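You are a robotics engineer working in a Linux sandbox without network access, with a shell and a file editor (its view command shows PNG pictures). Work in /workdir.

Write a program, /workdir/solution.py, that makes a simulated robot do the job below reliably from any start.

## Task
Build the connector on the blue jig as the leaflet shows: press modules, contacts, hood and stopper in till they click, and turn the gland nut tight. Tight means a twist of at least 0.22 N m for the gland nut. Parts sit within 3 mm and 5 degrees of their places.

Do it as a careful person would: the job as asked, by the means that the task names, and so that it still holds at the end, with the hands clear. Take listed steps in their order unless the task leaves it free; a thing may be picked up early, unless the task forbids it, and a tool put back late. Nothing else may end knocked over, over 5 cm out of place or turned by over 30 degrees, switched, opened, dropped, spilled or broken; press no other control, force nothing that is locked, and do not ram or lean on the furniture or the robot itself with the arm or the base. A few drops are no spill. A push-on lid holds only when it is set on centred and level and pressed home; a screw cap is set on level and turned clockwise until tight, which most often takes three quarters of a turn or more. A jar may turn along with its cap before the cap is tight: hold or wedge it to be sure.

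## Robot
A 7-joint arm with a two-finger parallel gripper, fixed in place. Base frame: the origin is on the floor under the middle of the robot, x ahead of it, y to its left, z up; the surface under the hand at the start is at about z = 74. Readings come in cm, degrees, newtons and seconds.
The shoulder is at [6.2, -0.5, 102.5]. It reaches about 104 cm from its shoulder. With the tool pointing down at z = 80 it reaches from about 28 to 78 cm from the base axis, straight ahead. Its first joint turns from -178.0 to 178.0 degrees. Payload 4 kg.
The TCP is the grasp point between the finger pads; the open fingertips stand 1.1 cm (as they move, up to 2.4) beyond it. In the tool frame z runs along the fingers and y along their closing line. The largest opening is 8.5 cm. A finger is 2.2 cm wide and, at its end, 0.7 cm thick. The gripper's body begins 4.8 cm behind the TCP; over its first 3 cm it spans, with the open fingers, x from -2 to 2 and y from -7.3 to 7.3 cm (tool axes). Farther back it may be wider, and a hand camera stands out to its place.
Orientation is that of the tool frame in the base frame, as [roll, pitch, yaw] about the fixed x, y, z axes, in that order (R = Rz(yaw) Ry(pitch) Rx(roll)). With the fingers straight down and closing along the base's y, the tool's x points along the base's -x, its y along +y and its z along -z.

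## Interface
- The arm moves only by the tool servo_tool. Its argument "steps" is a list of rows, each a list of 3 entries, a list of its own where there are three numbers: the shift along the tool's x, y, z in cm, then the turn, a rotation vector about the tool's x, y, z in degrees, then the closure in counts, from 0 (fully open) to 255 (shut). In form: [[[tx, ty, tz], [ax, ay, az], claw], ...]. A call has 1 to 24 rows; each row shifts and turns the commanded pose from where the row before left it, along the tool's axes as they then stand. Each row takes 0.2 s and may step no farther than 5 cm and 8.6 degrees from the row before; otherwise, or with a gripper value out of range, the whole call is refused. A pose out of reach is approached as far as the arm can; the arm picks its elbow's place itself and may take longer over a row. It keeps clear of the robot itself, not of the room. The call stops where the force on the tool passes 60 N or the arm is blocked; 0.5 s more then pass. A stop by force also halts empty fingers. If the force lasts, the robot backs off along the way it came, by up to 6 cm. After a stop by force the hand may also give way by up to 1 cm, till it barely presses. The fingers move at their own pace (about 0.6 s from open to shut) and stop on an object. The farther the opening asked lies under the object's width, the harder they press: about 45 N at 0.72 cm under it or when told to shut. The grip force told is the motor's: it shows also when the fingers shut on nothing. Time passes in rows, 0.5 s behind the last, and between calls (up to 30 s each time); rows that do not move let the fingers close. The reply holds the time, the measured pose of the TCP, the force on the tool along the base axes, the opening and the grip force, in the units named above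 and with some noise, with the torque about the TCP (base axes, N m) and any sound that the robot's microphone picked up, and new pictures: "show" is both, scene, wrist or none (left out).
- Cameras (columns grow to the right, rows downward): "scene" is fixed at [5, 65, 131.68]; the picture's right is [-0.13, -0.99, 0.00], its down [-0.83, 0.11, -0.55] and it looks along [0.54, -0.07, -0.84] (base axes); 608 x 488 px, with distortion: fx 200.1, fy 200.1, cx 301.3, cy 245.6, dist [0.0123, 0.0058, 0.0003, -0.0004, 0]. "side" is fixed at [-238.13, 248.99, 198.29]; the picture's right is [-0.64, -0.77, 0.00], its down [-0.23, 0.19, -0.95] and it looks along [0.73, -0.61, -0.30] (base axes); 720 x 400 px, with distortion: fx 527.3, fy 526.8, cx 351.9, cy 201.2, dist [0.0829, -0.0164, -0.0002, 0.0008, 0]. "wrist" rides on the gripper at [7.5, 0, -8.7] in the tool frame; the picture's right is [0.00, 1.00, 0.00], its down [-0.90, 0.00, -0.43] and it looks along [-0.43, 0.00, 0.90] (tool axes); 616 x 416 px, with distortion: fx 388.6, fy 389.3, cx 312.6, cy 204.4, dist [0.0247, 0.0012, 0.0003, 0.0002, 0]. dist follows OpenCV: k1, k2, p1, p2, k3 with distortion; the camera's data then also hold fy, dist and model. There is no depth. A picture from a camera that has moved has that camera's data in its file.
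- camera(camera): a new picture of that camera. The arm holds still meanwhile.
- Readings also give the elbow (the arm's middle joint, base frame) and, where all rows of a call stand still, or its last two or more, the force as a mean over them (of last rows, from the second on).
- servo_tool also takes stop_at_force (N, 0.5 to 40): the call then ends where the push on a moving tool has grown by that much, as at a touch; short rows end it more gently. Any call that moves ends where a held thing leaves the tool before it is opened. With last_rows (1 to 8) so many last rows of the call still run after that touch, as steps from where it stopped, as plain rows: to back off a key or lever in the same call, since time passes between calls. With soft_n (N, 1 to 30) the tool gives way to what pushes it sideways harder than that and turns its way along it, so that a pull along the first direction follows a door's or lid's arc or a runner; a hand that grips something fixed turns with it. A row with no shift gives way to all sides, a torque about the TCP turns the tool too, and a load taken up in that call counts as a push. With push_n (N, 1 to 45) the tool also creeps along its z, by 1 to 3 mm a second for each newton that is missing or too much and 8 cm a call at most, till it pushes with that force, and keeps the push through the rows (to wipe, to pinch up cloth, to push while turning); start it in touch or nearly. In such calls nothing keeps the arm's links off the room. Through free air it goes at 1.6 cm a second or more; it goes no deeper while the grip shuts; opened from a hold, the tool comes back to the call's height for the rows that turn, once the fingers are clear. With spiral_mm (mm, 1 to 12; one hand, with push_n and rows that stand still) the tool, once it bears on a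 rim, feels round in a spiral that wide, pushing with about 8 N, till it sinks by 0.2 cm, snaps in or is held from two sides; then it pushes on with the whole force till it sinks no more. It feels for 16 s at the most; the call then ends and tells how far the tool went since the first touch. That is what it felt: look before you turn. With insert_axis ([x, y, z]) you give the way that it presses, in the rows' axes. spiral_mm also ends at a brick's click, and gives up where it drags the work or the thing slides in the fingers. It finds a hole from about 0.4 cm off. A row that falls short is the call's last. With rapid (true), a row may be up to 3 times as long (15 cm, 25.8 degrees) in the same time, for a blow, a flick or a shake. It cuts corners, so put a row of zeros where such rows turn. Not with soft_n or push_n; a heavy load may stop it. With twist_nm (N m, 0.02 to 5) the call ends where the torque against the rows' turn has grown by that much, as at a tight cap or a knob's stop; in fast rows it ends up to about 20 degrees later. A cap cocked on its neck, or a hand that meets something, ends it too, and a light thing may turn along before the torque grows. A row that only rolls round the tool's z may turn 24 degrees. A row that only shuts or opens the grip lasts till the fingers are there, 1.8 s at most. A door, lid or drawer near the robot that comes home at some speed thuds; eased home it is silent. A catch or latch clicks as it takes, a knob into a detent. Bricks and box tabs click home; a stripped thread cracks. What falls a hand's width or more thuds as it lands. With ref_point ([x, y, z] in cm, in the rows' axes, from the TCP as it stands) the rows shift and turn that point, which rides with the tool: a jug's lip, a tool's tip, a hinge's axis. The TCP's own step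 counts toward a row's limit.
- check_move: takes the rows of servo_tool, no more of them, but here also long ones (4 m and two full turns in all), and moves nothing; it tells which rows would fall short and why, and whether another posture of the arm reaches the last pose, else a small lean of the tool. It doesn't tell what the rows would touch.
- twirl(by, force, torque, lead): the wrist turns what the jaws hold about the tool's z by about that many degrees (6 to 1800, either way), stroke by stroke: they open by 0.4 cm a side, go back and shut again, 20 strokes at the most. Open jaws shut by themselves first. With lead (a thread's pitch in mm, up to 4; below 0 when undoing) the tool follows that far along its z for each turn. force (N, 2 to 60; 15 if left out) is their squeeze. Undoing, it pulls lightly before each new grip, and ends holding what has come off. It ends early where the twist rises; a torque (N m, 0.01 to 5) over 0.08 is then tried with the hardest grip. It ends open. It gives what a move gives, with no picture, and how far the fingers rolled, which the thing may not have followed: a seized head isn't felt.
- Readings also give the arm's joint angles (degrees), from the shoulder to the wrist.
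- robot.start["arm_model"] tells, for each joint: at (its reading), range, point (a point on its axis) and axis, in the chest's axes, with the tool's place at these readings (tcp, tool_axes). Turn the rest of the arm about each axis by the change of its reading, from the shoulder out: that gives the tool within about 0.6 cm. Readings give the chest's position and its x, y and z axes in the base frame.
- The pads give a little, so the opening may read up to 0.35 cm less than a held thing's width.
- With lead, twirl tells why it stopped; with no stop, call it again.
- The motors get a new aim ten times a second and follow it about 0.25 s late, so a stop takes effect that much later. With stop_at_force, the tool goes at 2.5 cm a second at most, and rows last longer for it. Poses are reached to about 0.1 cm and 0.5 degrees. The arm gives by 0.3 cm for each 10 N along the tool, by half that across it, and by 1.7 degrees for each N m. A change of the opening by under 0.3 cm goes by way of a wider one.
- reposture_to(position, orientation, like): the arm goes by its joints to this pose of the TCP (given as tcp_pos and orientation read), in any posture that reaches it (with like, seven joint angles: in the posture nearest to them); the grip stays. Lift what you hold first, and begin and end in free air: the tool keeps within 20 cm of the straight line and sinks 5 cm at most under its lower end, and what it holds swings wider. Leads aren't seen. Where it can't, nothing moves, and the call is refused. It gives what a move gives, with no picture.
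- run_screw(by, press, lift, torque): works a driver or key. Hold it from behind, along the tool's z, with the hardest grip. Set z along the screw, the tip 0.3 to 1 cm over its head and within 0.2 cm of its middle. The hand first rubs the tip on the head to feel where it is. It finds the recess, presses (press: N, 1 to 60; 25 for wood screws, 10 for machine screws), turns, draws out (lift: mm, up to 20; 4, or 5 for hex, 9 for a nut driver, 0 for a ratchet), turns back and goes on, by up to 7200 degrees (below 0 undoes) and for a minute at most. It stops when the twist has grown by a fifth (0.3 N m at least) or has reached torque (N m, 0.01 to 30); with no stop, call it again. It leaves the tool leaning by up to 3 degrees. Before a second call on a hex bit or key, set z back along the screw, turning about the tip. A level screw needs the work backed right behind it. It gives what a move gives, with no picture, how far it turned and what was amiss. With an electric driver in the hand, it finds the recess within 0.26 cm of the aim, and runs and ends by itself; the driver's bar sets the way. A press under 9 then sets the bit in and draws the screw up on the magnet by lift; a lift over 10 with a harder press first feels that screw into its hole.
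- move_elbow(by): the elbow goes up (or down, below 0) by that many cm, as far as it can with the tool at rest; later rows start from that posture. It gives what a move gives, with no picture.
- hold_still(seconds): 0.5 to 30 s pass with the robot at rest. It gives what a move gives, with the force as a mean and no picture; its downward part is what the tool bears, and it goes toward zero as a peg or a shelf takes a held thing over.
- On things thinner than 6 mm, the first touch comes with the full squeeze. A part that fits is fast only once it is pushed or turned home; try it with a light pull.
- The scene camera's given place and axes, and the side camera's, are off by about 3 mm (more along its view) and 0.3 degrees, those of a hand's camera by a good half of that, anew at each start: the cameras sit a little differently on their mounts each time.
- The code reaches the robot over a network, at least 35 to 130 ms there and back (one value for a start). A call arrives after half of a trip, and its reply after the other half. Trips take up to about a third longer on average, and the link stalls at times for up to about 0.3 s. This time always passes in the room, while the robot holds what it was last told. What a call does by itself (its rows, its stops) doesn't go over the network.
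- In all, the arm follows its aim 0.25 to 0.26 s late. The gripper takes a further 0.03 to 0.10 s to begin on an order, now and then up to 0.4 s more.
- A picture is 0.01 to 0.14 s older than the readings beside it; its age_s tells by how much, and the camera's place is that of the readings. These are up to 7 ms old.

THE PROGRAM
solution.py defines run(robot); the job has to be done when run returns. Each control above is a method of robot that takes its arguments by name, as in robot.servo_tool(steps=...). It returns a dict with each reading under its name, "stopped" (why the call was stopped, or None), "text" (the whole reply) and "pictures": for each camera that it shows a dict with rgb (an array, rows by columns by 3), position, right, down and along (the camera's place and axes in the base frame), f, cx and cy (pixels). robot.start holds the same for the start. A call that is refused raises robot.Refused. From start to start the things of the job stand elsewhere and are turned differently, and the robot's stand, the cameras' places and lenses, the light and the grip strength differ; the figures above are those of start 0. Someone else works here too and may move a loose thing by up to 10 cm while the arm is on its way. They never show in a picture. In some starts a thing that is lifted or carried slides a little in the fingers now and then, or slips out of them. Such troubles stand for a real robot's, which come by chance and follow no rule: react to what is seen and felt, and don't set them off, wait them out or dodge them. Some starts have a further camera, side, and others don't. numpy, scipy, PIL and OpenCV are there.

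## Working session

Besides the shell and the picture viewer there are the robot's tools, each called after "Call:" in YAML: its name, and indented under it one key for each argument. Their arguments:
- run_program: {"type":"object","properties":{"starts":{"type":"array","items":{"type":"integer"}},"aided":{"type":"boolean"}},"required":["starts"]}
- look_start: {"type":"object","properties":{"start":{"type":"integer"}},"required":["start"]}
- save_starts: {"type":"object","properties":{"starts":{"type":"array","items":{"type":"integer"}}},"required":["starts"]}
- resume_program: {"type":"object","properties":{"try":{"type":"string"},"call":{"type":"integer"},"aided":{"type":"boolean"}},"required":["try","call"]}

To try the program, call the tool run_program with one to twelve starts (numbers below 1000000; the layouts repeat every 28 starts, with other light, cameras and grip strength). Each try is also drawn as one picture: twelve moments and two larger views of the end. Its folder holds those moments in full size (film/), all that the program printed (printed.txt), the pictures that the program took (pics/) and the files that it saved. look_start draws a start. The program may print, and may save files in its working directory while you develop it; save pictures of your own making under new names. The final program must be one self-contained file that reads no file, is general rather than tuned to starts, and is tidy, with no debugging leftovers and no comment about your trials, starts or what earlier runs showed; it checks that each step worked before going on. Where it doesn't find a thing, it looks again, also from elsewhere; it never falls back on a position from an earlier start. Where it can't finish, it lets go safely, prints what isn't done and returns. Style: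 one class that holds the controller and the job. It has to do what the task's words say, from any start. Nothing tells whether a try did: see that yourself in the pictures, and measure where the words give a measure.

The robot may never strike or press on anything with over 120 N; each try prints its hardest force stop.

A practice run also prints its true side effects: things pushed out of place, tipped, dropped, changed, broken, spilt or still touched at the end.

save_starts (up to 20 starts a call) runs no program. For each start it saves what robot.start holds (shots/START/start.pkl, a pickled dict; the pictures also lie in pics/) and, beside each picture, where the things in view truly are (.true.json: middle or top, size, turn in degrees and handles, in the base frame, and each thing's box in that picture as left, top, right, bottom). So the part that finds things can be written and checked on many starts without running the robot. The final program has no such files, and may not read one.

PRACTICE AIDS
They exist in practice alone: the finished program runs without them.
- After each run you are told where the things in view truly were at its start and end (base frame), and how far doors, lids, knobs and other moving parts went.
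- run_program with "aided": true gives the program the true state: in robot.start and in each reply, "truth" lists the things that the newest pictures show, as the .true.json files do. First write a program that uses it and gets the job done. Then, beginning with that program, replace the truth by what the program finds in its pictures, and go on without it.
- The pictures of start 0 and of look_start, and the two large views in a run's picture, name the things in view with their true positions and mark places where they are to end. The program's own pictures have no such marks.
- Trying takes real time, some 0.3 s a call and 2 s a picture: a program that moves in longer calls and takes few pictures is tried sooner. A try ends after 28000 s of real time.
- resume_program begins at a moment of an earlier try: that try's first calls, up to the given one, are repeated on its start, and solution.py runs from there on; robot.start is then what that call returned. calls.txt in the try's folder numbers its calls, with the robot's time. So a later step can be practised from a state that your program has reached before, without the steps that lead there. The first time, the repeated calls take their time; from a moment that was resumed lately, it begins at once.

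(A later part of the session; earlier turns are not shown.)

View /workdir/tmp/b.png

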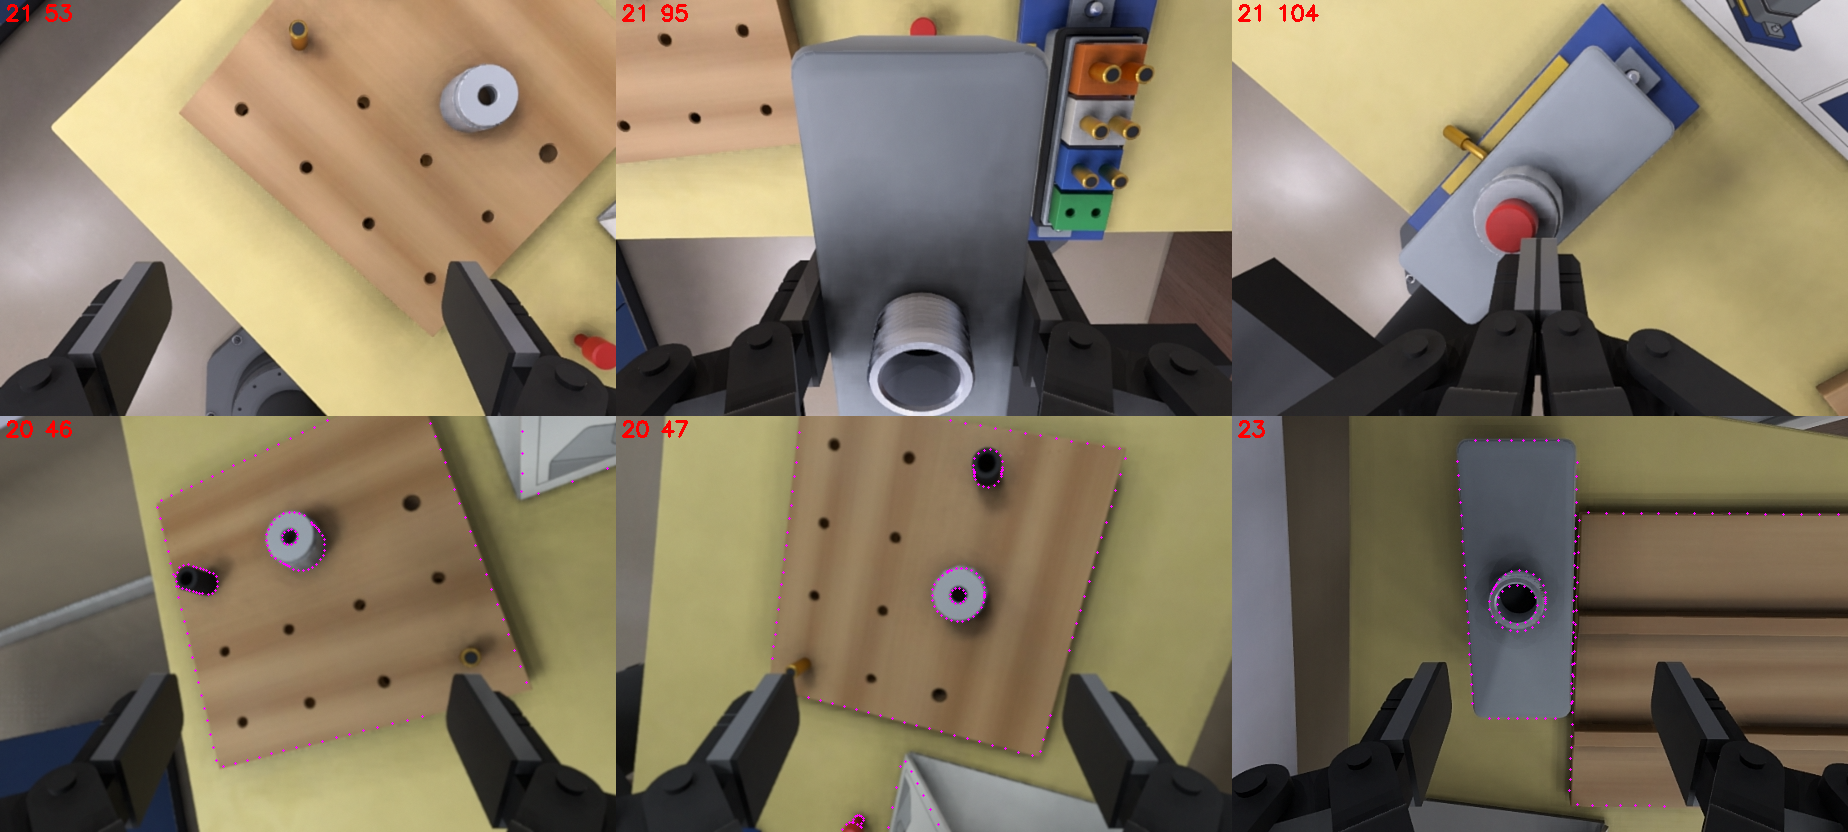

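```bash
cd /workdir && ls && cat src/p0_head.py && cat src/p1_see.py
```

```text
base.py
build.sh
dev.py
dev_a.py
dev_h.py
dev_n.py
dev_probe.py
dev_survey.py
e1.py
e2.py
e3.py
ed.py
kin.py
last.py
lib.py
mont.py
off.py
pics
resume.txt
runs
shots
show.py
solution.py
src
start0
t1.py
t10.py
t11.py
t12.py
t13.py
t14.py
t15.py
t16.py
t17.py
t18.py
t19.py
t2.py
t20.py
t3.py
t4.py
t5.py
t6.py
t7.py
t8.py
t9.py
tmp
vis0.py
x0.py
"""Builds the modular connector on its jig, as the leaflet shows.

All seeing is done with the wrist camera: parts are found by colour and outline and then fitted to the
edges in the pictures. Lengths are in cm, angles in degrees, poses are 4 x 4 matrices in the base frame.
"""
from collections import namedtuple
from itertools import permutations, product
from types import SimpleNamespace

import cv2
import numpy as np
from scipy.spatial.transform import Rotation

# A prism is an upright rounded rectangle: middle x, y, half sizes a, b, corner radius, foot and top.
Prism = namedtuple("Prism", "x y a b r z0 z1")
# An outline is what a prism draws in a picture. side: 1 for a body, -1 for an opening in one.
# dark: 1 where the prism is darker than what is round it, -1 where lighter. bevel: radius of its edges.
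Outline = namedtuple("Outline", "prism side dark bevel", defaults=(1, 0, 0.0))
# A kind of thing: colour, solids, outlines, spots that show the colour, heights over the table at which
# it may stand, the turn after which it looks the same (0: round), and the grid on which it is sought.
Kind = namedtuple("Kind", "colour solids outlines spots levels period step")
# A way to hold a part: its width there, the lowest the fingertips may be on it, and the tool's turns about it.
Hold = namedtuple("Hold", "width low yaws lean", defaults=(90,))
# How a part goes in: its holds (the best first), how far over its seat it may first touch, and from how far over it
# it stands by itself; whether it clicks; and, for a round one, the tool's turns in which it may be set.
Fitting = namedtuple("Fitting", "holds mouth stands clicks yaws")


def box(a, b, z0, z1, x=0.0, y=0.0, r=0.0):
    return Prism(x, y, a, b, r, z0, z1)


def disc(r, z0, z1, x=0.0, y=0.0):
    return Prism(x, y, r, r, r, z0, z1)


def grid(xs, ys, z):
    return np.array([(x, y, z) for x in xs for y in ys], float)


def ring(r, z):
    turns = np.arange(8) * np.pi / 4
    return np.c_[r * np.cos(turns), r * np.sin(turns), np.full(8, z)]


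def module(colour):
    holes = [Outline(disc(0.32, 4.55, 4.55, y=y), dark=1) for y in (-HOLE_Y, HOLE_Y)]
    return Kind(colour, [box(1.42, 1.82, 0, 4.6)], [Outline(box(1.42, 1.82, 0, 4.6), bevel=0.04)] + holes,
                grid((-1, 1), (-1.4, -0.5, 0.5, 1.4), 4.6), (BLOCK_TOP, 0), 180, 0.2)


BLOCK_TOP, RAIL_TOP, JIG_TOP = 2.7, 2.2, 1.4
PIN_X, CELL_PITCH, HOLE_Y, CONTACT_PITCH = 8.1, 3.09, 0.9, 5.2
COLOURS = ("orange", "white", "blue", "green")
KINDS = {
    "jig": Kind("blue",
                [box(10, 4.5, 0, 1.4), box(6, 0.47, 1.4, 1.7, y=-3.87),
                 disc(0.4, 1.4, 2.8, -PIN_X), disc(0.4, 1.4, 2.8, PIN_X)],
                [Outline(box(10, 4.5, 0, 1.4), bevel=0.1), Outline(box(6, 0.47, 1.4, 1.7, y=-3.87), dark=-1)],
                np.r_[grid((-9, -5, -2, 2, 5, 9), (3.7,), 1.4), grid((-9, -7.5, 7.5, 9), (-3.7, -2.2, 2.2), 1.4)],
                (0,), 360, 0.4),
    "housing": Kind("grey",
                    [box(6.9, 2.7, 0, 2.4, r=0.6), box(6.48, 2.18, 2.4, 3.8), box(9.3, 1.3, 0, 0.5)],
                    [Outline(box(6.19, 1.86, 3.75, 3.75), dark=1),
                     Outline(box(6.9, 2.7, 0, 2.4, r=0.6), bevel=0.1), Outline(box(9.3, 1.3, 0, 0.5))]
                    + [Outline(disc(0.44, 0.5, 0.5, x)) for x in (-PIN_X, PIN_X)],
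                    grid((-6, -3, 0, 3, 6), (-2, 2), 3.8), (RAIL_TOP, 0, 0.7), 180, 0.3),
    "gasket": Kind("black",
                   [box(7, 0.28, 0, 0.7, y=y) for y in (-2.52, 2.52)]
                   + [box(0.25, 2.8, 0, 0.7, x) for x in (-6.77, 6.77)],
                   [Outline(box(7.03, 2.81, 0, 0.7, r=0.7), dark=1, bevel=0.15),
                    Outline(box(6.53, 2.25, 0, 0.7, r=0.2), side=-1, dark=-1, bevel=0.15)],
                   np.r_[grid((-6, -3, 0, 3, 6), (-2.53, 2.53), 0.6), grid((-6.78, 6.78), (-1, 1), 0.6)],
                   (RAIL_TOP, 0), 180, 0.25),
    "hood": Kind("grey", [box(6.9, 2.65, 0, 6.3, r=0.6), disc(1.25, 6.3, 8.05)],
                 [Outline(box(6.9, 2.65, 0, 6.3, r=0.6), bevel=0.3), Outline(disc(0.89, 8.0, 8.0), dark=1),
                  Outline(disc(1.25, 6.3, 8.05))],
                 grid((-6, -4.5, -3, 3, 4.5, 6), (-2, 0, 2), 6.3), (RAIL_TOP, 0, 0.7), 180, 0.35),
    "contact": Kind("gold", [disc(0.5, 2.2, 4.4), disc(0.27, 0, 2.2)],
                    [Outline(disc(0.5, 2.2, 4.4), bevel=0.08), Outline(disc(0.335, 4.4, 4.4), dark=1),
                     Outline(disc(0.27, 0, 2.2))],
                    ring(0.43, 4.38), (BLOCK_TOP - 2.2,), 0, 0.08),
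    "grommet": Kind("black", [disc(0.85, 0, 2.7)], [Outline(disc(0.85, 0, 2.7), dark=1, bevel=0.08)],
                    ring(0.6, 2.7), (BLOCK_TOP, 0), 0, 0.15),
    "nut": Kind("grey", [disc(1.65, 0, 2.6)],
                [Outline(disc(1.62, 0, 2.6), bevel=0.1), Outline(disc(0.5, 2.52, 2.52), dark=1)],
                ring(1.1, 2.6), (BLOCK_TOP, 0), 0, 0.15),
    "stopper": Kind("red", [disc(0.88, 1.55, 2.6), disc(0.39, 0, 1.55)],
                    [Outline(disc(0.88, 1.55, 2.6), bevel=0.1), Outline(disc(0.39, 0, 1.55))],
                    ring(0.3, 2.6), (0, BLOCK_TOP), 0, 0.15),
    "block": Kind("wood", [box(10.5, 10.5, 0, BLOCK_TOP)], [Outline(box(10.5, 10.5, 0, BLOCK_TOP), bevel=0.1)],
                  grid((-9.5, -5, 0, 5, 9.5), (-9.5, -5, 0, 5, 9.5), BLOCK_TOP), (0,), 90, 0.5),
    "rest": Kind("wood", [box(10.5, 11.8, 0, 1)] + [box(0.6, 11.8, 1, RAIL_TOP, x) for x in (-4, 4)],
                 [Outline(box(10.5, 11.8, 0, 1), bevel=0.05)],
                 grid((-9.8, -5, 0, 5, 9.8), (-11, -4.3, 4.3, 11), 1), (0,), 180, 0.5),
    **{colour: module(colour) for colour in COLOURS},
}
# The leaflet's own frame lies in its sheet, with the origin in the middle of the bottom edge.
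SHEET_WIDTH, SHEET_HEIGHT, SHEET_SLOPE = 42.0, 29.7, 59.4
KINDS["leaflet"] = Kind("paper", [box(SHEET_WIDTH / 2, 1.9, -min(1.73 * y + 1.5, 23 - 0.58 * y), 0, y=y)
                                  for y in np.linspace(1.9, SHEET_HEIGHT - 1.9, 8)],
                        [Outline(box(SHEET_WIDTH / 2, SHEET_HEIGHT / 2, 0, 0, y=SHEET_HEIGHT / 2), dark=-1)],
                        grid(np.linspace(-19.5, 19.5, 8), (0.4, 5, 11, 17, 23, 28.5), 0), (1.0,), 360, 0.8)

MODULE_SPOTS = ((13.5, 23.7), (14.5, 23.3), (15.5, 22.9), (16.5, 22.5))  # in the leaflet's fourth picture

ENDS, SIDES, ROUND = (0, 180), (90, 270), range(0, 360, 15)
LEANS = (0, 8, -8, 16, -16, 24, -24, 31, -31, 38)
FITTINGS = {
    "housing": Fitting([Hold(5.4, 0.6, ENDS), Hold(0.15, 1.1, SIDES, 8), Hold(4.36, 2.55, ENDS)], 1.4, 0.3, False, (0,)),
    "gasket": Fitting([Hold(5.62, -0.7, ENDS), Hold(5.62, 0.2, ENDS)], 1.4, 0.8, False, ENDS),
    "contact": Fitting([Hold(1.0, 2.45, ROUND), Hold(1.0, 3.2, ROUND)], 2.2, 1.0, True, SIDES),
    "hood": Fitting([Hold(5.3, 3.0, ENDS), Hold(5.3, 4.2, ENDS), Hold(2.5, 6.5, ROUND)], 2.1, 0.3, True, ENDS),
    "grommet": Fitting([Hold(1.7, 0.9, ROUND), Hold(1.7, 1.8, ROUND)], 1.6, 0.95, False, ROUND),
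    "nut": Fitting([Hold(3.45, 0.4, ROUND)], 1.6, 0.25, False, ROUND),
    "stopper": Fitting([Hold(1.8, 1.1, ROUND), Hold(1.8, 1.7, ROUND)], 1.55, 0.8, True, ROUND),
    **{colour: Fitting([Hold(3.64, 2.2, ENDS), Hold(2.84, 2.8, SIDES), Hold(3.64, 3.4, ENDS)], 3.2, 2.1, True, ENDS)
       for colour in COLOURS},
}
NUT_TRAVEL, NUT_TWIST = 0.6, 0.3  # down its thread, and in N m

# Colours as ranges of hue, saturation, and brightness next to the table's.
SHADES = {
    "yellow": ((40, 75), (0.22, 0.6), (0, 9)), "table": ((41, 60), (0.28, 0.55), (0, 9)),
    "wood": ((18, 40), (0.28, 0.6), (0.25, 9)), "orange": ((10, 32), (0.58, 1), (0.4, 9)),
    "gold": ((15, 70), (0.12, 1), (0.2, 9)),
    "red": ((-20, 12), (0.5, 1), (0.3, 9)), "green": ((105, 170), (0.3, 1), (0.2, 9)),
    "blue": ((205, 250), (0.33, 1), (0.2, 9)), "grey": ((-999, 999), (0, 0.3), (0.38, 9)),
    "white": ((-999, 999), (0, 0.2), (0.7, 9)), "paper": ((-999, 999), (0, 0.2), (0.6, 9)),
    "black": ((-999, 999), (0, 0.45), (0, 0.45)),
}
ALIKE = {"grey": ("grey", "white"), "white": ("grey", "white")}
TABLE_TINT = np.array([1.0, 0.926, 0.61])


def shift(x=0.0, y=0.0, z=0.0):
    pose = np.eye(4)
    pose[:3, 3] = x, y, z
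    return pose


def turn(x=0.0, y=0.0, z=0.0):
    """The pose that turns by a rotation vector."""
    pose = np.eye(4)
    pose[:3, :3] = cv2.Rodrigues(np.radians([x, y, z]))[0]
    return pose


def turn_of(pose):
    return Rotation.from_matrix(pose[:3, :3]).as_rotvec(degrees=True)


def nudge(six):
    return shift(*six[:3]) @ turn(*six[3:])


def carry(pose, points):
    return points @ pose[:3, :3].T + pose[:3, 3]


def heading(vector):
    return np.degrees(np.arctan2(vector[1], vector[0]))


def wrap(angle, period=360):
    return (angle + period / 2) % period - period / 2


def unit(vectors):
    return vectors / np.maximum(np.linalg.norm(vectors, axis=-1, keepdims=True), 1e-9)


def apart(a, b):
    return np.linalg.norm(a[:3, 3] - b[:3, 3])


def distance(prism, points):
    """Signed distance of points, given in the prism's frame, from its surface."""
    u = np.abs(points[..., 0] - prism.x) - prism.a + prism.r
    v = np.abs(points[..., 1] - prism.y) - prism.b + prism.r
    flat = np.hypot(np.maximum(u, 0), np.maximum(v, 0)) + np.minimum(np.maximum(u, v), 0) - prism.r
    high = np.maximum(prism.z0 - points[..., 2], points[..., 2] - prism.z1)
    return np.hypot(np.maximum(flat, 0), np.maximum(high, 0)) + np.minimum(np.maximum(flat, high), 0)


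def corners(prism):
    return np.array(list(product((prism.x - prism.a, prism.x + prism.a), (prism.y - prism.b, prism.y + prism.b),
                                 (prism.z0, prism.z1))))


def border(prism, gap):
    """Points round a prism, about gap apart and at height 0, with their outward normals."""
    a, b, r = prism.a - prism.r, prism.b - prism.r, prism.r
    if a + b < 1e-6:
        turns = np.linspace(0, 2 * np.pi, int(np.clip(9 * r / gap, 12, 28)), endpoint=False)
        normals = np.c_[np.cos(turns), np.sin(turns), 0 * turns]
        return r * normals + (prism.x, prism.y, 0), normals
    points, normals = [], []
    for sign in (-1, 1):
        for half, across, (i, j) in ((a, prism.b, (0, 1)), (b, prism.a, (1, 0))):
            count = int(np.clip(2 * half / gap, 3, 22))
            side, normal = np.zeros((2, count, 3))
            side[:, i] = ((np.arange(count) + 0.5) * 2 / count - 1) * half
            side[:, j], normal[:, j] = sign * across, sign
            points.append(side)
            normals.append(normal)
    return np.concatenate(points) + (prism.x, prism.y, 0), np.concatenate(normals)


def top(kind):
    return max(prism.z1 for prism in kind.solids)


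def is_big(kind):
    return kind.spots.max() > 5


def joined(kind, part, seat):
    """A kind with a part added at a seat."""
    def moved(prism):
        return prism._replace(x=prism.x + seat[0], y=prism.y + seat[1], z0=prism.z0 + seat[2], z1=prism.z1 + seat[2])
    return kind._replace(solids=kind.solids + [moved(prism) for prism in part.solids],
                         outlines=kind.outlines + [o._replace(prism=moved(o.prism)) for o in part.outlines])


def sort_of(name):
    return name.split()[0]


def fingertip(opening):
    """How far the fingertips stand beyond the TCP."""
    return np.sqrt(5.715 ** 2 - (opening / 2 - 0.6) ** 2) - 3.32


inverse = np.linalg.inv
DOWN = np.diag([1.0, -1, -1, 1])
CAMERA = shift(7.5, 0, -8.7) @ turn(y=-25.46) @ turn(z=90)
MAST_AZIMUTH = 84.0  # farther left, a raised arm meets the robot's own mast


class Trouble(Exception):
    """A step did not work out."""


class ConnectorBuilder:
    """The controller and the job."""

    def __init__(self, robot):
        self.robot = robot
        self.arm = robot.start["arm_model"]
        self.chest = shift(*robot.start["chest position"])
        self.chest[:3, :3] = np.array(robot.start["chest axes"]).T
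        self.shoulder = carry(self.chest, np.array(self.arm["point"][0]))
        self.mount = CAMERA
        self.balance = np.ones(3)
        self.table_z = 74.0
        self.table = None
        self.room = []
        self.things = {}
        self.kinds = dict(KINDS)
        self.to_do = []
        self.held = None
        self.claw = 0
        self.clicked = False
        self.take(robot.start)

    # ---------------------------------------------------------------- pictures

    def snap(self):
        """A picture from the wrist, with what is needed to measure in it."""
        picture = self.robot.camera(camera="wrist")["pictures"]["wrist"]
        return self.view_of(picture)

    def view_of(self, picture):
        view = SimpleNamespace(picture=picture, tool=self.tool, opening=self.reading["grip_width"], shades={},
                               image=cv2.GaussianBlur(picture["rgb"].astype(np.float32), (0, 0), 0.6))
        view.past_fingers = self.free_mask(view, [(view.tool, self.fingers(view.opening, 0.12))])
        view.free = view.past_fingers
        if self.held:
            view.free = view.free & self.free_mask(view, [(view.tool @ self.held.grip, self.held.kind.solids)])
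        on_table = self.shade(view, "yellow", 1.0)
        grey = view.image[..., 0]
        view.level = np.median(grey[on_table]) if on_table.mean() > 0.03 else np.percentile(grey[view.free], 75)
        view.shades = {}
        return view

    @staticmethod
    def fingers(opening, pad=0.0):
        """The fingers and their links as prisms in the tool frame."""
        tip, half = fingertip(opening), opening / 2
        parts = ((1.1, 0, 0.75, 0, 3.8), (0.9, 0.5, 1.35, 0.6, 3.8), (1.4, 0.2, 2.1, 3.2, 4.6),
                 (1.95, 0.1, 3.2, 4.0, 7.5))
        return [box(a + pad, (outer - inner) / 2 + pad, tip - high - pad, tip - low + pad,
                    y=sign * (half + (outer + inner) / 2))
                for sign in (-1, 1) for a, inner, outer, low, high in parts]

    def eye(self, view):
        return view.tool @ self.mount

    def project(self, view, points, eye=None):
        picture = view.picture
        local = carry(inverse(self.eye(view) if eye is None else eye), points)
        depth = np.maximum(local[..., 2], 0.5)
        x, y = np.clip(local[..., 0] / depth, -3, 3), np.clip(local[..., 1] / depth, -3, 3)
        k1, k2, p1, p2 = picture.get("dist", np.zeros(4))[:4]
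        r2 = x * x + y * y
        scale = 1 + (k1 + k2 * np.minimum(r2, 1.5)) * np.minimum(r2, 1.5)
        u = x * scale + 2 * p1 * x * y + p2 * (r2 + 2 * x * x)
        v = y * scale + p1 * (r2 + 2 * y * y) + 2 * p2 * x * y
        return np.stack([picture["f"] * u + picture["cx"], picture.get("fy", picture["f"]) * v + picture["cy"]], -1)

    def free_mask(self, view, bodies):
< truncated lines 363-407 >
...nimum(least, distance(p, local).reshape(least.shape))
        return least

    def in_sight(self, view, points, bodies, mask):
        rays = unit(self.eye(view)[:3, 3] - points)
        steps = np.r_[0.12, np.arange(0.3, 4, 0.3), np.arange(4, 10, 0.6), 11, 13, 16, 20]
        steps = steps[steps < np.linalg.norm(self.eye(view)[:3, 3] - points, axis=1).min()]
        hidden = self.gap(bodies, points[:, None] + steps[:, None] * rays[:, None], 0.1).min(1) < -0.04
        return ~hidden & self.lookup(mask, self.project(view, points))

    def contour(self, view, kind, pose):
        """What of a thing's outlines faces the camera: points, tangents, outward normals, dark side."""
        eye = carry(inverse(pose), self.eye(view)[:3, 3])
        up = np.array([0, 0, 1.0])
        rows = []
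        for prism, side, dark, bevel in kind.outlines:
            points, normals = border(prism, 0.5)
            normals = normals * side
            near = np.sum((eye - points) * normals, 1) > 0
            low, high = (prism.z0 + bevel / 3, prism.z1 - bevel)
            points = points - bevel * normals + np.where(near, low, high)[:, None] * up
            tangents = np.cross(up, normals)
            outward = unit(np.cross(tangents, eye - points))
            outward *= np.sign(np.sum(outward * normals, 1) + np.where(near, -1, 1) * outward[:, 2]
                               * (prism.z1 > prism.z0))[:, None]
            points = points + bevel * np.where(near[:, None], normals - up / 3, outward)
            rows.append(np.c_[points, tangents, outward, np.full(len(points), dark * side)])
            toward = (eye - (prism.x, prism.y, 0)) * (1, 1, 0)
            if side > 0 and prism.z1 - prism.z0 > 1 and near.any():
                for sign in (-1, 1):
                    edge = np.zeros(3)
                    for _ in range(3):
                        normal = sign * unit(np.cross(up, toward - edge))
                        edge = np.sign(normal) * (prism.a - prism.r, prism.b - prism.r, 0) + prism.r * normal
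                    for z in np.arange(prism.z0 + 0.3, prism.z1 - 0.2 - bevel, 0.4):
                        rows.append(np.r_[edge + (prism.x, prism.y, z), up, normal, dark][None])
        rows = np.concatenate(rows)
        return carry(pose, rows[:, :3]), rows[:, 3:6] @ pose[:3, :3].T, rows[:, 6:9] @ pose[:3, :3].T, rows[:, 9]

    def edges(self, view, parts, others, span, mask):
        """Seeks the edges of parts, given as (kind, pose), within span pixels of where they are expected."""
        points, tangents, outward, dark = map(np.concatenate, zip(*(self.contour(view, *part) for part in parts)))
        bodies = others + [(pose, kind.solids) for kind, pose in parts]
        seen = (self.in_sight(view, points + 0.06 * outward, bodies, mask)
                & self.in_sight(view, points - 0.1 * outward, others, mask))
        share = seen.mean()
        if not seen.any():
            return None
        points, tangents, outward, dark = points[seen], tangents[seen], outward[seen], dark[seen]
        pixels = self.project(view, points)
        along = unit(self.project(view, points + 0.01 * tangents) - pixels)
        across = along[:, ::-1] * (1, -1)
        across *= np.sign(np.sum(across * (self.project(view, points + 0.01 * outward) - pixels), 1))[:, None]
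        offsets = np.arange(-span - 1, span + 1.01, 0.25)
        profile = 0
        for slide in (-1, 0, 1):
            at = ((pixels + slide * along)[:, None] + offsets[:, None] * across[:, None]).astype(np.float32)
            profile = profile + cv2.remap(view.image, at[..., 0], at[..., 1], cv2.INTER_LINEAR,
                                          borderMode=cv2.BORDER_REPLICATE) / 3
        change = (profile[:, 6:] - profile[:, :-6]) * 180 / view.level
        offsets = offsets[3:-3]
        strength = np.where(dark[:, None] == 0, np.linalg.norm(change, axis=2), dark[:, None] * change.sum(2) / 1.73)
        left, middle, right = strength[:, :-2], strength[:, 1:-1], strength[:, 2:]
        peaks = np.where((middle >= left) & (middle >= right) & (middle > 5), middle, 0)
        best = np.argmax(np.sqrt(peaks) * np.exp(-0.5 * (offsets[1:-1] / span) ** 2), 1)
        pick = np.arange(len(best)), best
        bend = np.minimum(left[pick] - 2 * middle[pick] + right[pick], -1e-6)
        offset = offsets[1:-1][best] + 0.25 * np.clip((left[pick] - right[pick]) / (2 * bend), -1, 1)
        return SimpleNamespace(view=view, points=points, across=across, found=pixels + offset[:, None] * across,
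                               weight=np.minimum(peaks[pick] / 20, 1), offset=offset, share=share)

    def fit(self, views, parts, spread, others, spans=(8, 5, 3, 2), tolerance=0.08, in_hand=False, mount_spread=None,
            frame=None):
        """Moves parts, given as (kind, pose), as one body onto the edges in the views.

        spread: how far the body may be off in each of the six directions of frame (by default the first
        part's pose). With mount_spread, the camera's place on the hand is corrected too.
        Returns the motion, the share of the visible outline that matches, and the share that is visible.
        """
        frame = parts[0][1] if frame is None else frame
        spread = np.r_[spread, np.zeros(6) if mount_spread is None else mount_spread]
        free = np.nonzero(spread)[0]
        state, mount = np.zeros(12), self.mount
        slack = {id(view): max(1.0, tolerance * self.scale(view, frame)) for view in views}

        def motion(values):
            return frame @ nudge(values[:6]) @ inverse(frame)

        def misses(values, back):
            return np.concatenate([np.sum(e.across * (self.project(
                e.view, carry(motion(values) @ back, e.points), e.view.tool @ mount @ nudge(values[6:])) - e.found), 1)
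                for e in found])

        for span in (*spans, None):
            moved = [(kind, motion(state) @ pose) for kind, pose in parts]
            found = [self.edges(view, moved, others, span or round(slack[id(view)]) + 1.5,
                                view.past_fingers if in_hand else view.free) for view in views]
            found = [e for e in found if e]
            if not found:
                return SimpleNamespace(motion=np.eye(4), match=0.0, share=0.0, change=state[:6])
            weight = np.concatenate([e.weight for e in found])
            back = inverse(motion(state))
            for _ in range(4 if span and len(free) else 0):
                miss = misses(state, back)
                slopes = np.stack([misses(state + 0.01 * np.eye(12)[i], back) - miss for i in free], 1) * 100
                trust = weight / (1 + (miss / max(0.5, span / 4)) ** 2)
                prior = 1 / spread[free] ** 2
                state[free] -= np.linalg.solve(slopes.T @ (trust[:, None] * slopes) + np.diag(prior),
                                               slopes.T @ (trust * miss) + prior * state[free])
            self.mount = mount @ nudge(state[6:])
        close = np.concatenate([np.abs(e.offset) < slack[id(e.view)] for e in found])
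        return SimpleNamespace(motion=motion(state), match=np.mean(close * np.minimum(2 * weight, 1)),
                               share=max(e.share for e in found), change=state[:6])

    def scale(self, view, pose):
        """Pixels per cm at a pose."""
        return view.picture["f"] / apart(self.eye(view), pose)

    def colour_share(self, views, kind, pose, others):
        """The share of a thing's visible spots that have its colour."""
        spots = carry(pose, kind.spots)
        hits = [self.lookup(self.shade(view, kind.colour), self.project(view, spots))
                [self.in_sight(view, spots, others + [(pose, kind.solids)], view.free)] for view in views]
        hits = np.concatenate(hits)
        return hits.mean() if len(hits) else 0.0

    # ---------------------------------------------------------------- finding

    def flattened(self, views, masks, kind, points):
        """Maps over a level grid of points: in how many views each is in sight, has the kind's colour,
        and lies on an edge, the last for four directions."""
        maps = np.zeros((6, *points.shape[:2]), np.float32)
        for view, mask in zip(views, masks):
            pixels = self.project(view, points).astype(np.float32)
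            seen = cv2.remap(np.uint8(mask), pixels, None, cv2.INTER_NEAREST)
            if seen.any():
                flat = cv2.remap(view.image, pixels, None, cv2.INTER_LINEAR) / np.float32(0.25 * view.level)
                maps[0] += seen
                maps[1] += seen * cv2.remap(np.uint8(self.shade(view, kind.colour)), pixels, None, cv2.INTER_NEAREST)
                for k, way in enumerate(np.array([(1, 0), (1, 1), (0, 1), (-1, 1)])):
                    change = np.roll(flat, way, (0, 1)) - np.roll(flat, -way, (0, 1))
                    maps[2 + k] += seen * np.minimum(np.sqrt(np.einsum("ijk,ijk->ij", change, change)), 1)
        return maps

    def guesses(self, views, masks, kind, turns, low, high, count):
        """The best few poses for a kind, by its colour and top outlines, between two corners on the table."""
        rims = [(*border(o.prism, 1.5), o.prism.z1) for o in kind.outlines[:5]
                if o.prism.z1 >= kind.spots[0, 2] - 1.5]
        rim = np.concatenate([points + (0, 0, z) for points, _, z in rims])
        normals = np.concatenate([normals for _, normals, _ in rims])
        margin = int(np.linalg.norm(np.r_[rim, kind.spots][:, :2], axis=1).max() / kind.step) + 2
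        rows, columns = np.maximum((high - low)[:2] // kind.step, 1).astype(int)
        cells = np.mgrid[-margin:rows + margin, -margin:columns + margin, 0:1][..., 0].transpose(1, 2, 0)
        layers = {}

        def share(points, channels):
            hits, tries = np.zeros((2, rows, columns), np.float32)
            for (i, j), z, channel in zip(np.rint(points[:, :2] / kind.step).astype(int) + margin,
                                          points[:, 2].round(1), channels):
                if z not in layers:
                    layers[z] = self.flattened(views, masks, kind, carry(self.table, low + cells * kind.step + (0, 0, z)))
                tries += layers[z][0, i:i + rows, j:j + columns]
                hits += layers[z][channel, i:i + rows, j:j + columns]
            return hits / np.maximum(tries + 0.15 * len(points), 0.8 * len(points))

        score, which = np.zeros((rows, columns), np.float32), np.zeros((rows, columns), int)
        for index, pose in enumerate(turns):
            ways = np.rint(heading(pose[:3, :3] @ normals.T) / 45).astype(int) % 4
            new = share(carry(pose, kind.spots), [1] * len(kind.spots)) * share(carry(pose, rim), 2 + ways)
            which[new > score] = index
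            score = np.maximum(score, new)
        best = []
        while len(best) < count and score.max() > 0.08:
            i, j = np.unravel_index(score.argmax(), score.shape)
            best.append((score[i, j], self.table @ shift(*low + np.array([i, j, 0]) * kind.step) @ turns[which[i, j]]))
            score[max(i - 5, 0):i + 6, max(j - 5, 0):j + 6] = 0
        return best

    def footing(self, pose, name):
        """How likely a thing is to stand at the height of a pose, going by what is under it."""
        floor = 0.0
        for stand in {"block", "rest"} & set(self.things) - {name}:
            thing = self.things[stand]
            if distance(thing.kind.solids[0]._replace(z1=99), carry(inverse(thing.pose), pose[:3, 3] + (0, 0, 1))) < 0:
                floor = top(thing.kind)
        return 1.0 if abs(pose[2, 3] - self.table_z - floor) < 0.8 else 0.7

    def find(self, views, name, around=None, radius=120.0):
        """Seeks a thing in views, all over the table or round a point, and notes it down if it is there."""
        kind = self.kinds[sort_of(name)]
        middle = np.zeros(2) if around is None else carry(inverse(self.table), around)[:2]
        low = np.maximum(middle - radius, -self.table_size / 2)
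        high = np.minimum(middle + radius, self.table_size / 2)
        size = np.linalg.norm(kind.spots[:, :2], axis=1).max()
        turns = [turn(z=yaw) for yaw in np.arange(0, kind.period or 1, np.degrees(1.5 * kind.step / size))]
        if name == "leaflet":
            turns = [turn(z=yaw) @ turn(x=SHEET_SLOPE) for yaw in range(-120, -59, 2)]
        others = self.bodies([name])
        rivals = [(thing.pose, thing.kind.solids) for other, thing in self.things.items() if other != name
                  and (other == "leaflet" or kind.colour == "wood"
                       or thing.kind.colour in ALIKE.get(kind.colour, (kind.colour,)))]
        masks = [view.free & self.free_mask(view, rivals) for view in views]
        guesses = [guess for level in kind.levels
                   for guess in self.guesses(views, masks, kind, turns, np.r_[low, level], np.r_[high, level], 3)]
        guesses = sorted(((rough * self.footing(pose, name), pose) for rough, pose in guesses), key=lambda g: -g[0])
        best = None
        for rough, pose in guesses[:4]:
            if best and rough < 0.6 * guesses[0][0] and best.score > 0.5:
                break
            near = self.showing(views, kind, pose)
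            pose, match = self.refine(near, name, pose, others)
            score = match * self.colour_share(near, kind, pose, others) if near else 0
            if score > 0.4 and (not best or score ** 2 * rough > best.score ** 2 * best.rough):
                best = SimpleNamespace(kind=kind, pose=pose, score=score, rough=rough)
        if best:
            back = self.things[name].pose[:3, 1] if name in self.things else self.table[:3, 0]
            if kind.period == 180 and best.pose[:3, 1] @ back < 0:
                best.pose = best.pose @ turn(z=180)
            self.things[name] = best
        return bool(best)

    def showing(self, views, kind, pose):
        """The views that take in a good part of a thing."""
        return [view for view in views if self.lookup(view.free, self.project(view, carry(pose, kind.spots))).mean() > 0.3]

    def refine(self, views, name, pose, others):
        """Fits a thing that stands level; housing and hood may also lean on something."""
        kind = self.kinds[sort_of(name)]
        level = shift(*pose[:3, 3]) @ turn(z=heading(pose[:3, 0]))
        spread = (1, 1, 0, 0, 0, 10 if kind.period else 0)
        spans, tolerance = ((8, 5, 3, 2), 0.1) if kind.step < 0.5 else ((13, 8, 5, 4), 0.5 * kind.step)
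        result = self.fit(views, [(kind, pose)], spread, others, spans, tolerance, frame=level)
        if name in ("housing", "hood") and len(views) > 1:
            leaning = self.fit(views, [(kind, pose)], (1, 1, 1, 8, 8, 10), others, (13, 10, 8, 6, 4, 3, 2), tolerance)
            if leaning.match > result.match + 0.04 and np.linalg.norm(leaning.change[3:5]) > 1.5:
                result = leaning
        return result.motion @ pose, result.match
```

```bash
cd /workdir && cat src/p2_move.py
```

```text
    # ---------------------------------------------------------------- the arm

    def take(self, reply):
        """Notes down a reply's readings."""
        self.reading = reply
        self.tool = shift(*reply["tcp_pos"])
        self.tool[:3, :3] = Rotation.from_euler("xyz", reply["orientation"], degrees=True).as_matrix()
        self.clicked |= any(word in str(reply.get("heard")) for word in ("snap", "click"))
        return reply

    def forward(self, joints):
        """The tool's pose at these joint angles, with a point on each joint's axis and the axes."""
        pose, points, axes = self.chest, [], []
        for angle, at, point, axis in zip(joints, self.arm["at"], self.arm["point"], self.arm["axis"]):
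            point, axis = np.array(point), np.array(axis)
            points.append(carry(pose, point))
            axes.append(pose[:3, :3] @ axis)
            link = turn(*axis * (angle - at))
            link[:3, 3] = point - link[:3, :3] @ point
            pose = pose @ link
        tool = shift(*self.arm["tcp"])
        tool[:3, :3] = np.array(self.arm["tool_axes"]).T
        return pose @ tool, np.array(points), np.array(axes)

    def azimuth(self, point):
        return heading(point - self.shoulder)

    def solve(self, pose, strict=True):
        """Joint angles with the elbow up for a pose; None where it is too near the arm's limits."""
        _, points, _ = self.forward(self.arm["at"])
        wrist = carry(pose, np.array([0, 0, -np.linalg.norm(points[5] - carry(self.chest, np.array(self.arm["tcp"])))]))
        stretch = np.linalg.norm(points[3] - points[1]) + np.linalg.norm(points[5] - points[3])
        span = np.linalg.norm(wrist - points[1])
        if strict and (span > stretch - 1.0 or np.linalg.norm((wrist - self.shoulder)[:2]) < 17):
            return None
        swing = self.azimuth(wrist)
        joints = np.array([swing, 25, 0, 85, 0, 60, wrap(heading(pose[:3, 1]) + 90 - swing)])
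        moving = [0, 1, 3, 4, 5, 6]
        for _ in range(40):
            tool, points, axes = self.forward(joints)
            error = np.r_[pose[:3, 3] - tool[:3, 3], 30 * cv2.Rodrigues((pose @ inverse(tool))[:3, :3])[0].ravel()]
            if np.linalg.norm(error) < 0.05:
                break
            slopes = np.r_[np.cross(axes, tool[:3, 3] - points).T, 30 * axes.T][:, moving]
            step = np.degrees(np.linalg.solve(slopes.T @ slopes + np.eye(6), slopes.T @ error))
            joints[moving] += step * min(1, 25 / np.abs(step).max())
        joints[6] = wrap(joints[6])
        low, high = np.array(self.arm["range"]).T
        fits = np.all((joints > low + 6) & (joints < high - 6)) and abs(joints[6]) < 155 and joints[5] > 15
        return joints if not strict or (fits and np.linalg.norm(error) < 0.2) else None

    def send(self, poses, **options):
        """Runs the tool through poses, one row each. Returns why it stopped, if it did."""
        rows, last = [], self.tool
        for pose in poses:
            step = inverse(last) @ pose
            rows.append([step[:3, 3].round(4).tolist(), turn_of(step).round(4).tolist(), self.claw])
            last = pose
        for first in range(0, len(rows), 24):
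            if self.take(self.robot.servo_tool(steps=rows[first:first + 24], **options))["stopped"]:
                break
        return self.reading["stopped"]

    def line(self, goal, pace=2.0, **options):
        """A straight move of pace cm a row."""
        start = self.tool
        spin = turn_of(inverse(start) @ goal)
        count = int(max(apart(start, goal) / pace, np.linalg.norm(spin) / 7)) + 1
        way = goal[:3, 3] - start[:3, 3]
        return self.send([shift(*way * t) @ start @ turn(*spin * t) for t in np.arange(1, count + 1) / count], **options)

    def sink(self, goal, heights, point=(0, 0, 2), slack=0.08):
        """Comes down by way of these heights over a pose, and makes up for the sideways miss of a point on the tool."""
        for height in heights:
            if self.line(shift(z=height) @ goal, 1.0):
                raise Trouble("stopped on the way down: " + self.reading["stopped"])
        for _ in range(2):
            miss = (carry(goal, np.array(point)) - carry(self.tool, np.array(point))) * (1, 1, 0)
            if np.linalg.norm(miss) < slack:
                break
            self.line(shift(*0.6 * miss) @ self.tool)

    def lower(self, level, force, pace):
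        """Straight down till the TCP is at a level, or the push has grown to a force. Returns whether it has."""
        return bool(self.line(shift(z=level - self.tool[2, 3]) @ self.tool, pace, stop_at_force=force))

    def lift(self, height):
        if self.line(shift(z=height) @ self.tool, 1.2):
            raise Trouble("stopped on the way up: " + self.reading["stopped"])

    def open_to(self, opening, move=True):
        self.claw = int(round(np.interp(opening, (0, 1.0, 1.8, 3.55, 5.21, 6.85, 8.5), (255, 225, 200, 150, 100, 50, 0))))
        if move:
            self.send([self.tool])

    # ---------------------------------------------------------------- keeping clear

    def hand_points(self, opening, load=None):
        """Balls (x, y, z, radius) in the tool frame that stand for the hand and the part it carries."""
        tip, half = fingertip(opening), opening / 2
        balls = []
        for sign in (-1, 1):
            for back, across, out, radius in ((0.25, 0.85, 0.25, 0.25), (0.25, 0.85, 0.5, 0.25),
                                              *((h, 0.75, 0.35, 0.35) for h in (0.9, 1.6, 2.3, 3.0)),
                                              *((h, 0.5, 0.85, 0.45) for h in (1.1, 1.8, 2.5, 3.2)),
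                                              (3.9, 0.8, 1.4, 0.6), (4.5, 1.35, 0.7, 0.6), (5.1, 0.8, 2.55, 0.65),
                                              (5.6, 1.35, 0.6, 0.6), (6.3, 0.8, 2.5, 0.65), (7.5, 0.8, 2.4, 0.8)):
                balls += [(x, sign * (half + out), tip - back, radius) for x in (-across, 0, across)]
        balls += [(x, y, -6.3, 1.3) for x in (-0.8, 0.8) for y in (-2.5, 0, 2.5)]
        balls += [(0, y, -8.5, 2.0) for y in (-4.6, 4.6)]
        balls += [(0, 0, z, 4.2) for z in (-10.5, -13, -15, -17, -20, -23, -27)] + [(0, 0, -31, 5.5)]
        balls += [(8.2, y, -9.7, 2.4) for y in (-0.6, 0.6)] + [(5, 0, -11.5, 1.8)]
        balls += [(5.6, y, -15.3, 2.4) for y in (-3, 0, 3)]
        balls += [(-4.5, y, z, 1.6) for y in (-1, 1) for z in (-9.1, -11.4)]
        if load:
            skin = [border(prism, 1.0)[0] + (0, 0, z) for prism in load.kind.solids[:4] for z in (prism.z0, prism.z1)]
            balls += [(*point, 0) for point in carry(load.grip, np.concatenate(skin))]
        return np.array(balls)

    def clearance(self, poses, opening, without=(), load=None):
        """The least gap between the hand at these poses and anything known."""
        balls = self.hand_points(opening, load)
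        points = np.array([carry(pose, balls[:, :3]) for pose in poses])
        gaps = self.gap(self.room + self.bodies(without), points, 10.0)
        if "leaflet" in self.things:
            gaps = np.minimum(gaps, self.gap(self.bodies(set(self.things) - {"leaflet"}), points, 10.0) - 0.6)
        return np.min(gaps - balls[:, 3])

    def joint_path(self, start, goal):
        """Poses along the joints' straight way between two poses, easing in and out."""
        first, last = self.solve(start, strict=False), self.solve(goal, strict=False)
        dense = [self.forward(first + (last - first) * t)[0] for t in np.linspace(0, 1, 13)]
        rows = max(max(apart(a, b) / 4.2, np.linalg.norm(turn_of(inverse(a) @ b)) / 7.5)
                   for a, b in zip(dense, dense[1:])) * 12
        pace = np.ones(int(rows) + 3)
        pace[[0, -1]] = 0.4
        return [self.forward(first + (last - first) * t)[0] for t in (np.cumsum(pace) / pace.sum())[:-1]] + [goal]

    def height(self, pose):
        """How far the lowest point of the hand and its load is over the table."""
        balls = self.hand_points(self.reading["grip_width"], self.held)
        return np.min(carry(pose, balls[:, :3])[:, 2] - balls[:, 3]) - self.table_z

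    def raised(self, pose, height, pull, least=0.0):
        """The pose lifted to a height over the table and drawn in by pull, or by what the arm's reach asks."""
        outward = unit((pose[:3, 3] - self.shoulder) * (1, 1, 0))
        lifted = shift(z=max(least, height - self.height(pose))) @ pose
        for way in sorted(range(-30, 16, 2), key=lambda way: abs(way + pull)):
            if self.solve(shift(*outward * way) @ lifted) is not None:
                return shift(*outward * way) @ lifted
        return pose

    def travel(self, goal):
        """Goes to a pose in free air by a way that keeps clear of everything known."""
        opening = self.reading["grip_width"] if self.held else max(self.reading["grip_width"], 8.5 - self.claw / 31)
        ends = self.clearance([self.tool, goal], opening, load=self.held)
        near = np.linalg.norm((goal - self.tool)[:2, 3]) < 13
        best = None
        for height, pull in ((0, 0), (12, 0), (18, 0), (12, 10), (18, 10), (18, 20), (30, 6), (30, 20))[0 if near else 1:]:
            stops = [self.tool, goal]
            if height:
                stops[1:1] = [self.raised(stop, height, pull) for stop in stops]
            legs = [self.joint_path(a, b) for a, b in zip(stops, stops[1:]) if np.abs(a - b).max() > 1e-3]
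            if not legs:
                return
            poses = [pose for leg in legs for pose in leg]
            middle = [pose for pose in poses if min(apart(pose, stops[0]), apart(pose, goal)) > 7]
            spare = self.clearance(poses, opening, load=self.held) - min(ends - 0.2, 1.5)
            if middle:
                spare = min(spare, self.clearance(middle, opening, load=self.held) - 3.0)
            if best is None or spare > best[0]:
                best = spare, poses
            if spare >= 0:
                break
        if best[0] < -1.5:
            raise Trouble("no clear way")
        if self.send(best[1]):
            raise Trouble("stopped on the way: " + self.reading["stopped"])
        if apart(self.tool, goal) > 0.6:
            self.line(goal)
        ideal = self.forward(self.solve(self.tool, strict=False))[1][3]
        if np.linalg.norm(ideal - self.reading["elbow"]) > 12:
            self.take(self.robot.move_elbow(by=float(ideal[2] - self.reading["elbow"][2] + 0.5)))

    # ---------------------------------------------------------------- taking stock

    def overlook(self, azimuth):
        """A picture from high up, to which the arm goes by its joints."""
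        pose = shift(*self.shoulder[:2], self.table_z + 45) @ turn(z=azimuth) @ shift(x=47) @ turn(y=-38) @ DOWN
        angles = Rotation.from_matrix(pose[:3, :3]).as_euler("xyz", degrees=True)
        try:
            self.take(self.robot.reposture_to(position=pose[:3, 3].tolist(), orientation=angles.tolist(),
                                              like=self.solve(pose, strict=False).tolist()))
        except self.robot.Refused:
            self.travel(pose)
        return self.snap()

    def table_points(self, view):
        """Points at the table's height that show its colour."""
        line = np.arange(-100, 100, 0.5)
        points = np.stack(np.meshgrid(line, line, [self.table_z]), -1).reshape(-1, 3) + (*self.shoulder[:2], 0)
        mask = cv2.morphologyEx(np.uint8(self.shade(view, "table")), cv2.MORPH_OPEN, np.ones((7, 7))) > 0
        return points[self.lookup(mask & view.free, self.project(view, points))]

    def sweep(self):
        """Sweeps the camera along the table from high up."""
        start = min(self.azimuth(self.tool[:3, 3]), MAST_AZIMUTH)
        self.line(shift(z=max(0, self.table_z + 36 - self.tool[2, 3])) @ self.tool, 3)
        views = [self.overlook(start)]
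        if self.table is None:
            self.set_balance(views, "yellow")
        points = self.table_points(views[0])
        if len(points) < 200:
            raise Trouble("no table under the hand")
        for way, limit in ((1, MAST_AZIMUTH), (-1, -120)):
            azimuth = start
            while way * (limit - azimuth) > 6:
                beyond = way * wrap(heading((points - self.shoulder).T) - azimuth)
                if np.sum(beyond > 19) < 20:
                    break
                azimuth += way * min(25, abs(limit - azimuth))
                views.append(self.overlook(azimuth))
                points = np.r_[points, self.table_points(views[-1])]
        if self.table is None:
            self.set_balance(views, "table")
            self.note_table(points)
        return views

    def set_balance(self, views, colour):
        """Takes the colour cast out of the pictures, by the table's colour."""
        tint = np.median(np.concatenate([view.image[self.shade(view, colour)] for view in views]), axis=0)
        self.balance = TABLE_TINT * tint[0] / tint
        for view in views:
            view.shades = {}

    def note_table(self, points):
        """Notes down the table and the walls behind and beside it."""
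        middle, size, angle = cv2.minAreaRect(points[:, :2].astype(np.float32))
        angle += 90 * (size[0] > size[1])
        away = self.azimuth(np.r_[middle, 0])
        self.table = shift(*middle, self.table_z) @ turn(z=away + wrap(angle - away, 180))
        self.table_size = np.sort(size)
        depth, half = self.table_size / 2
        self.room = [(self.table, [box(depth, half, -5, 0), box(10, 150, -70, 31, depth + 10.5),
                                   box(10, 150, -70, 200, depth + 21), box(150, 10, -70, 200, y=-half - 18.5)])]
```

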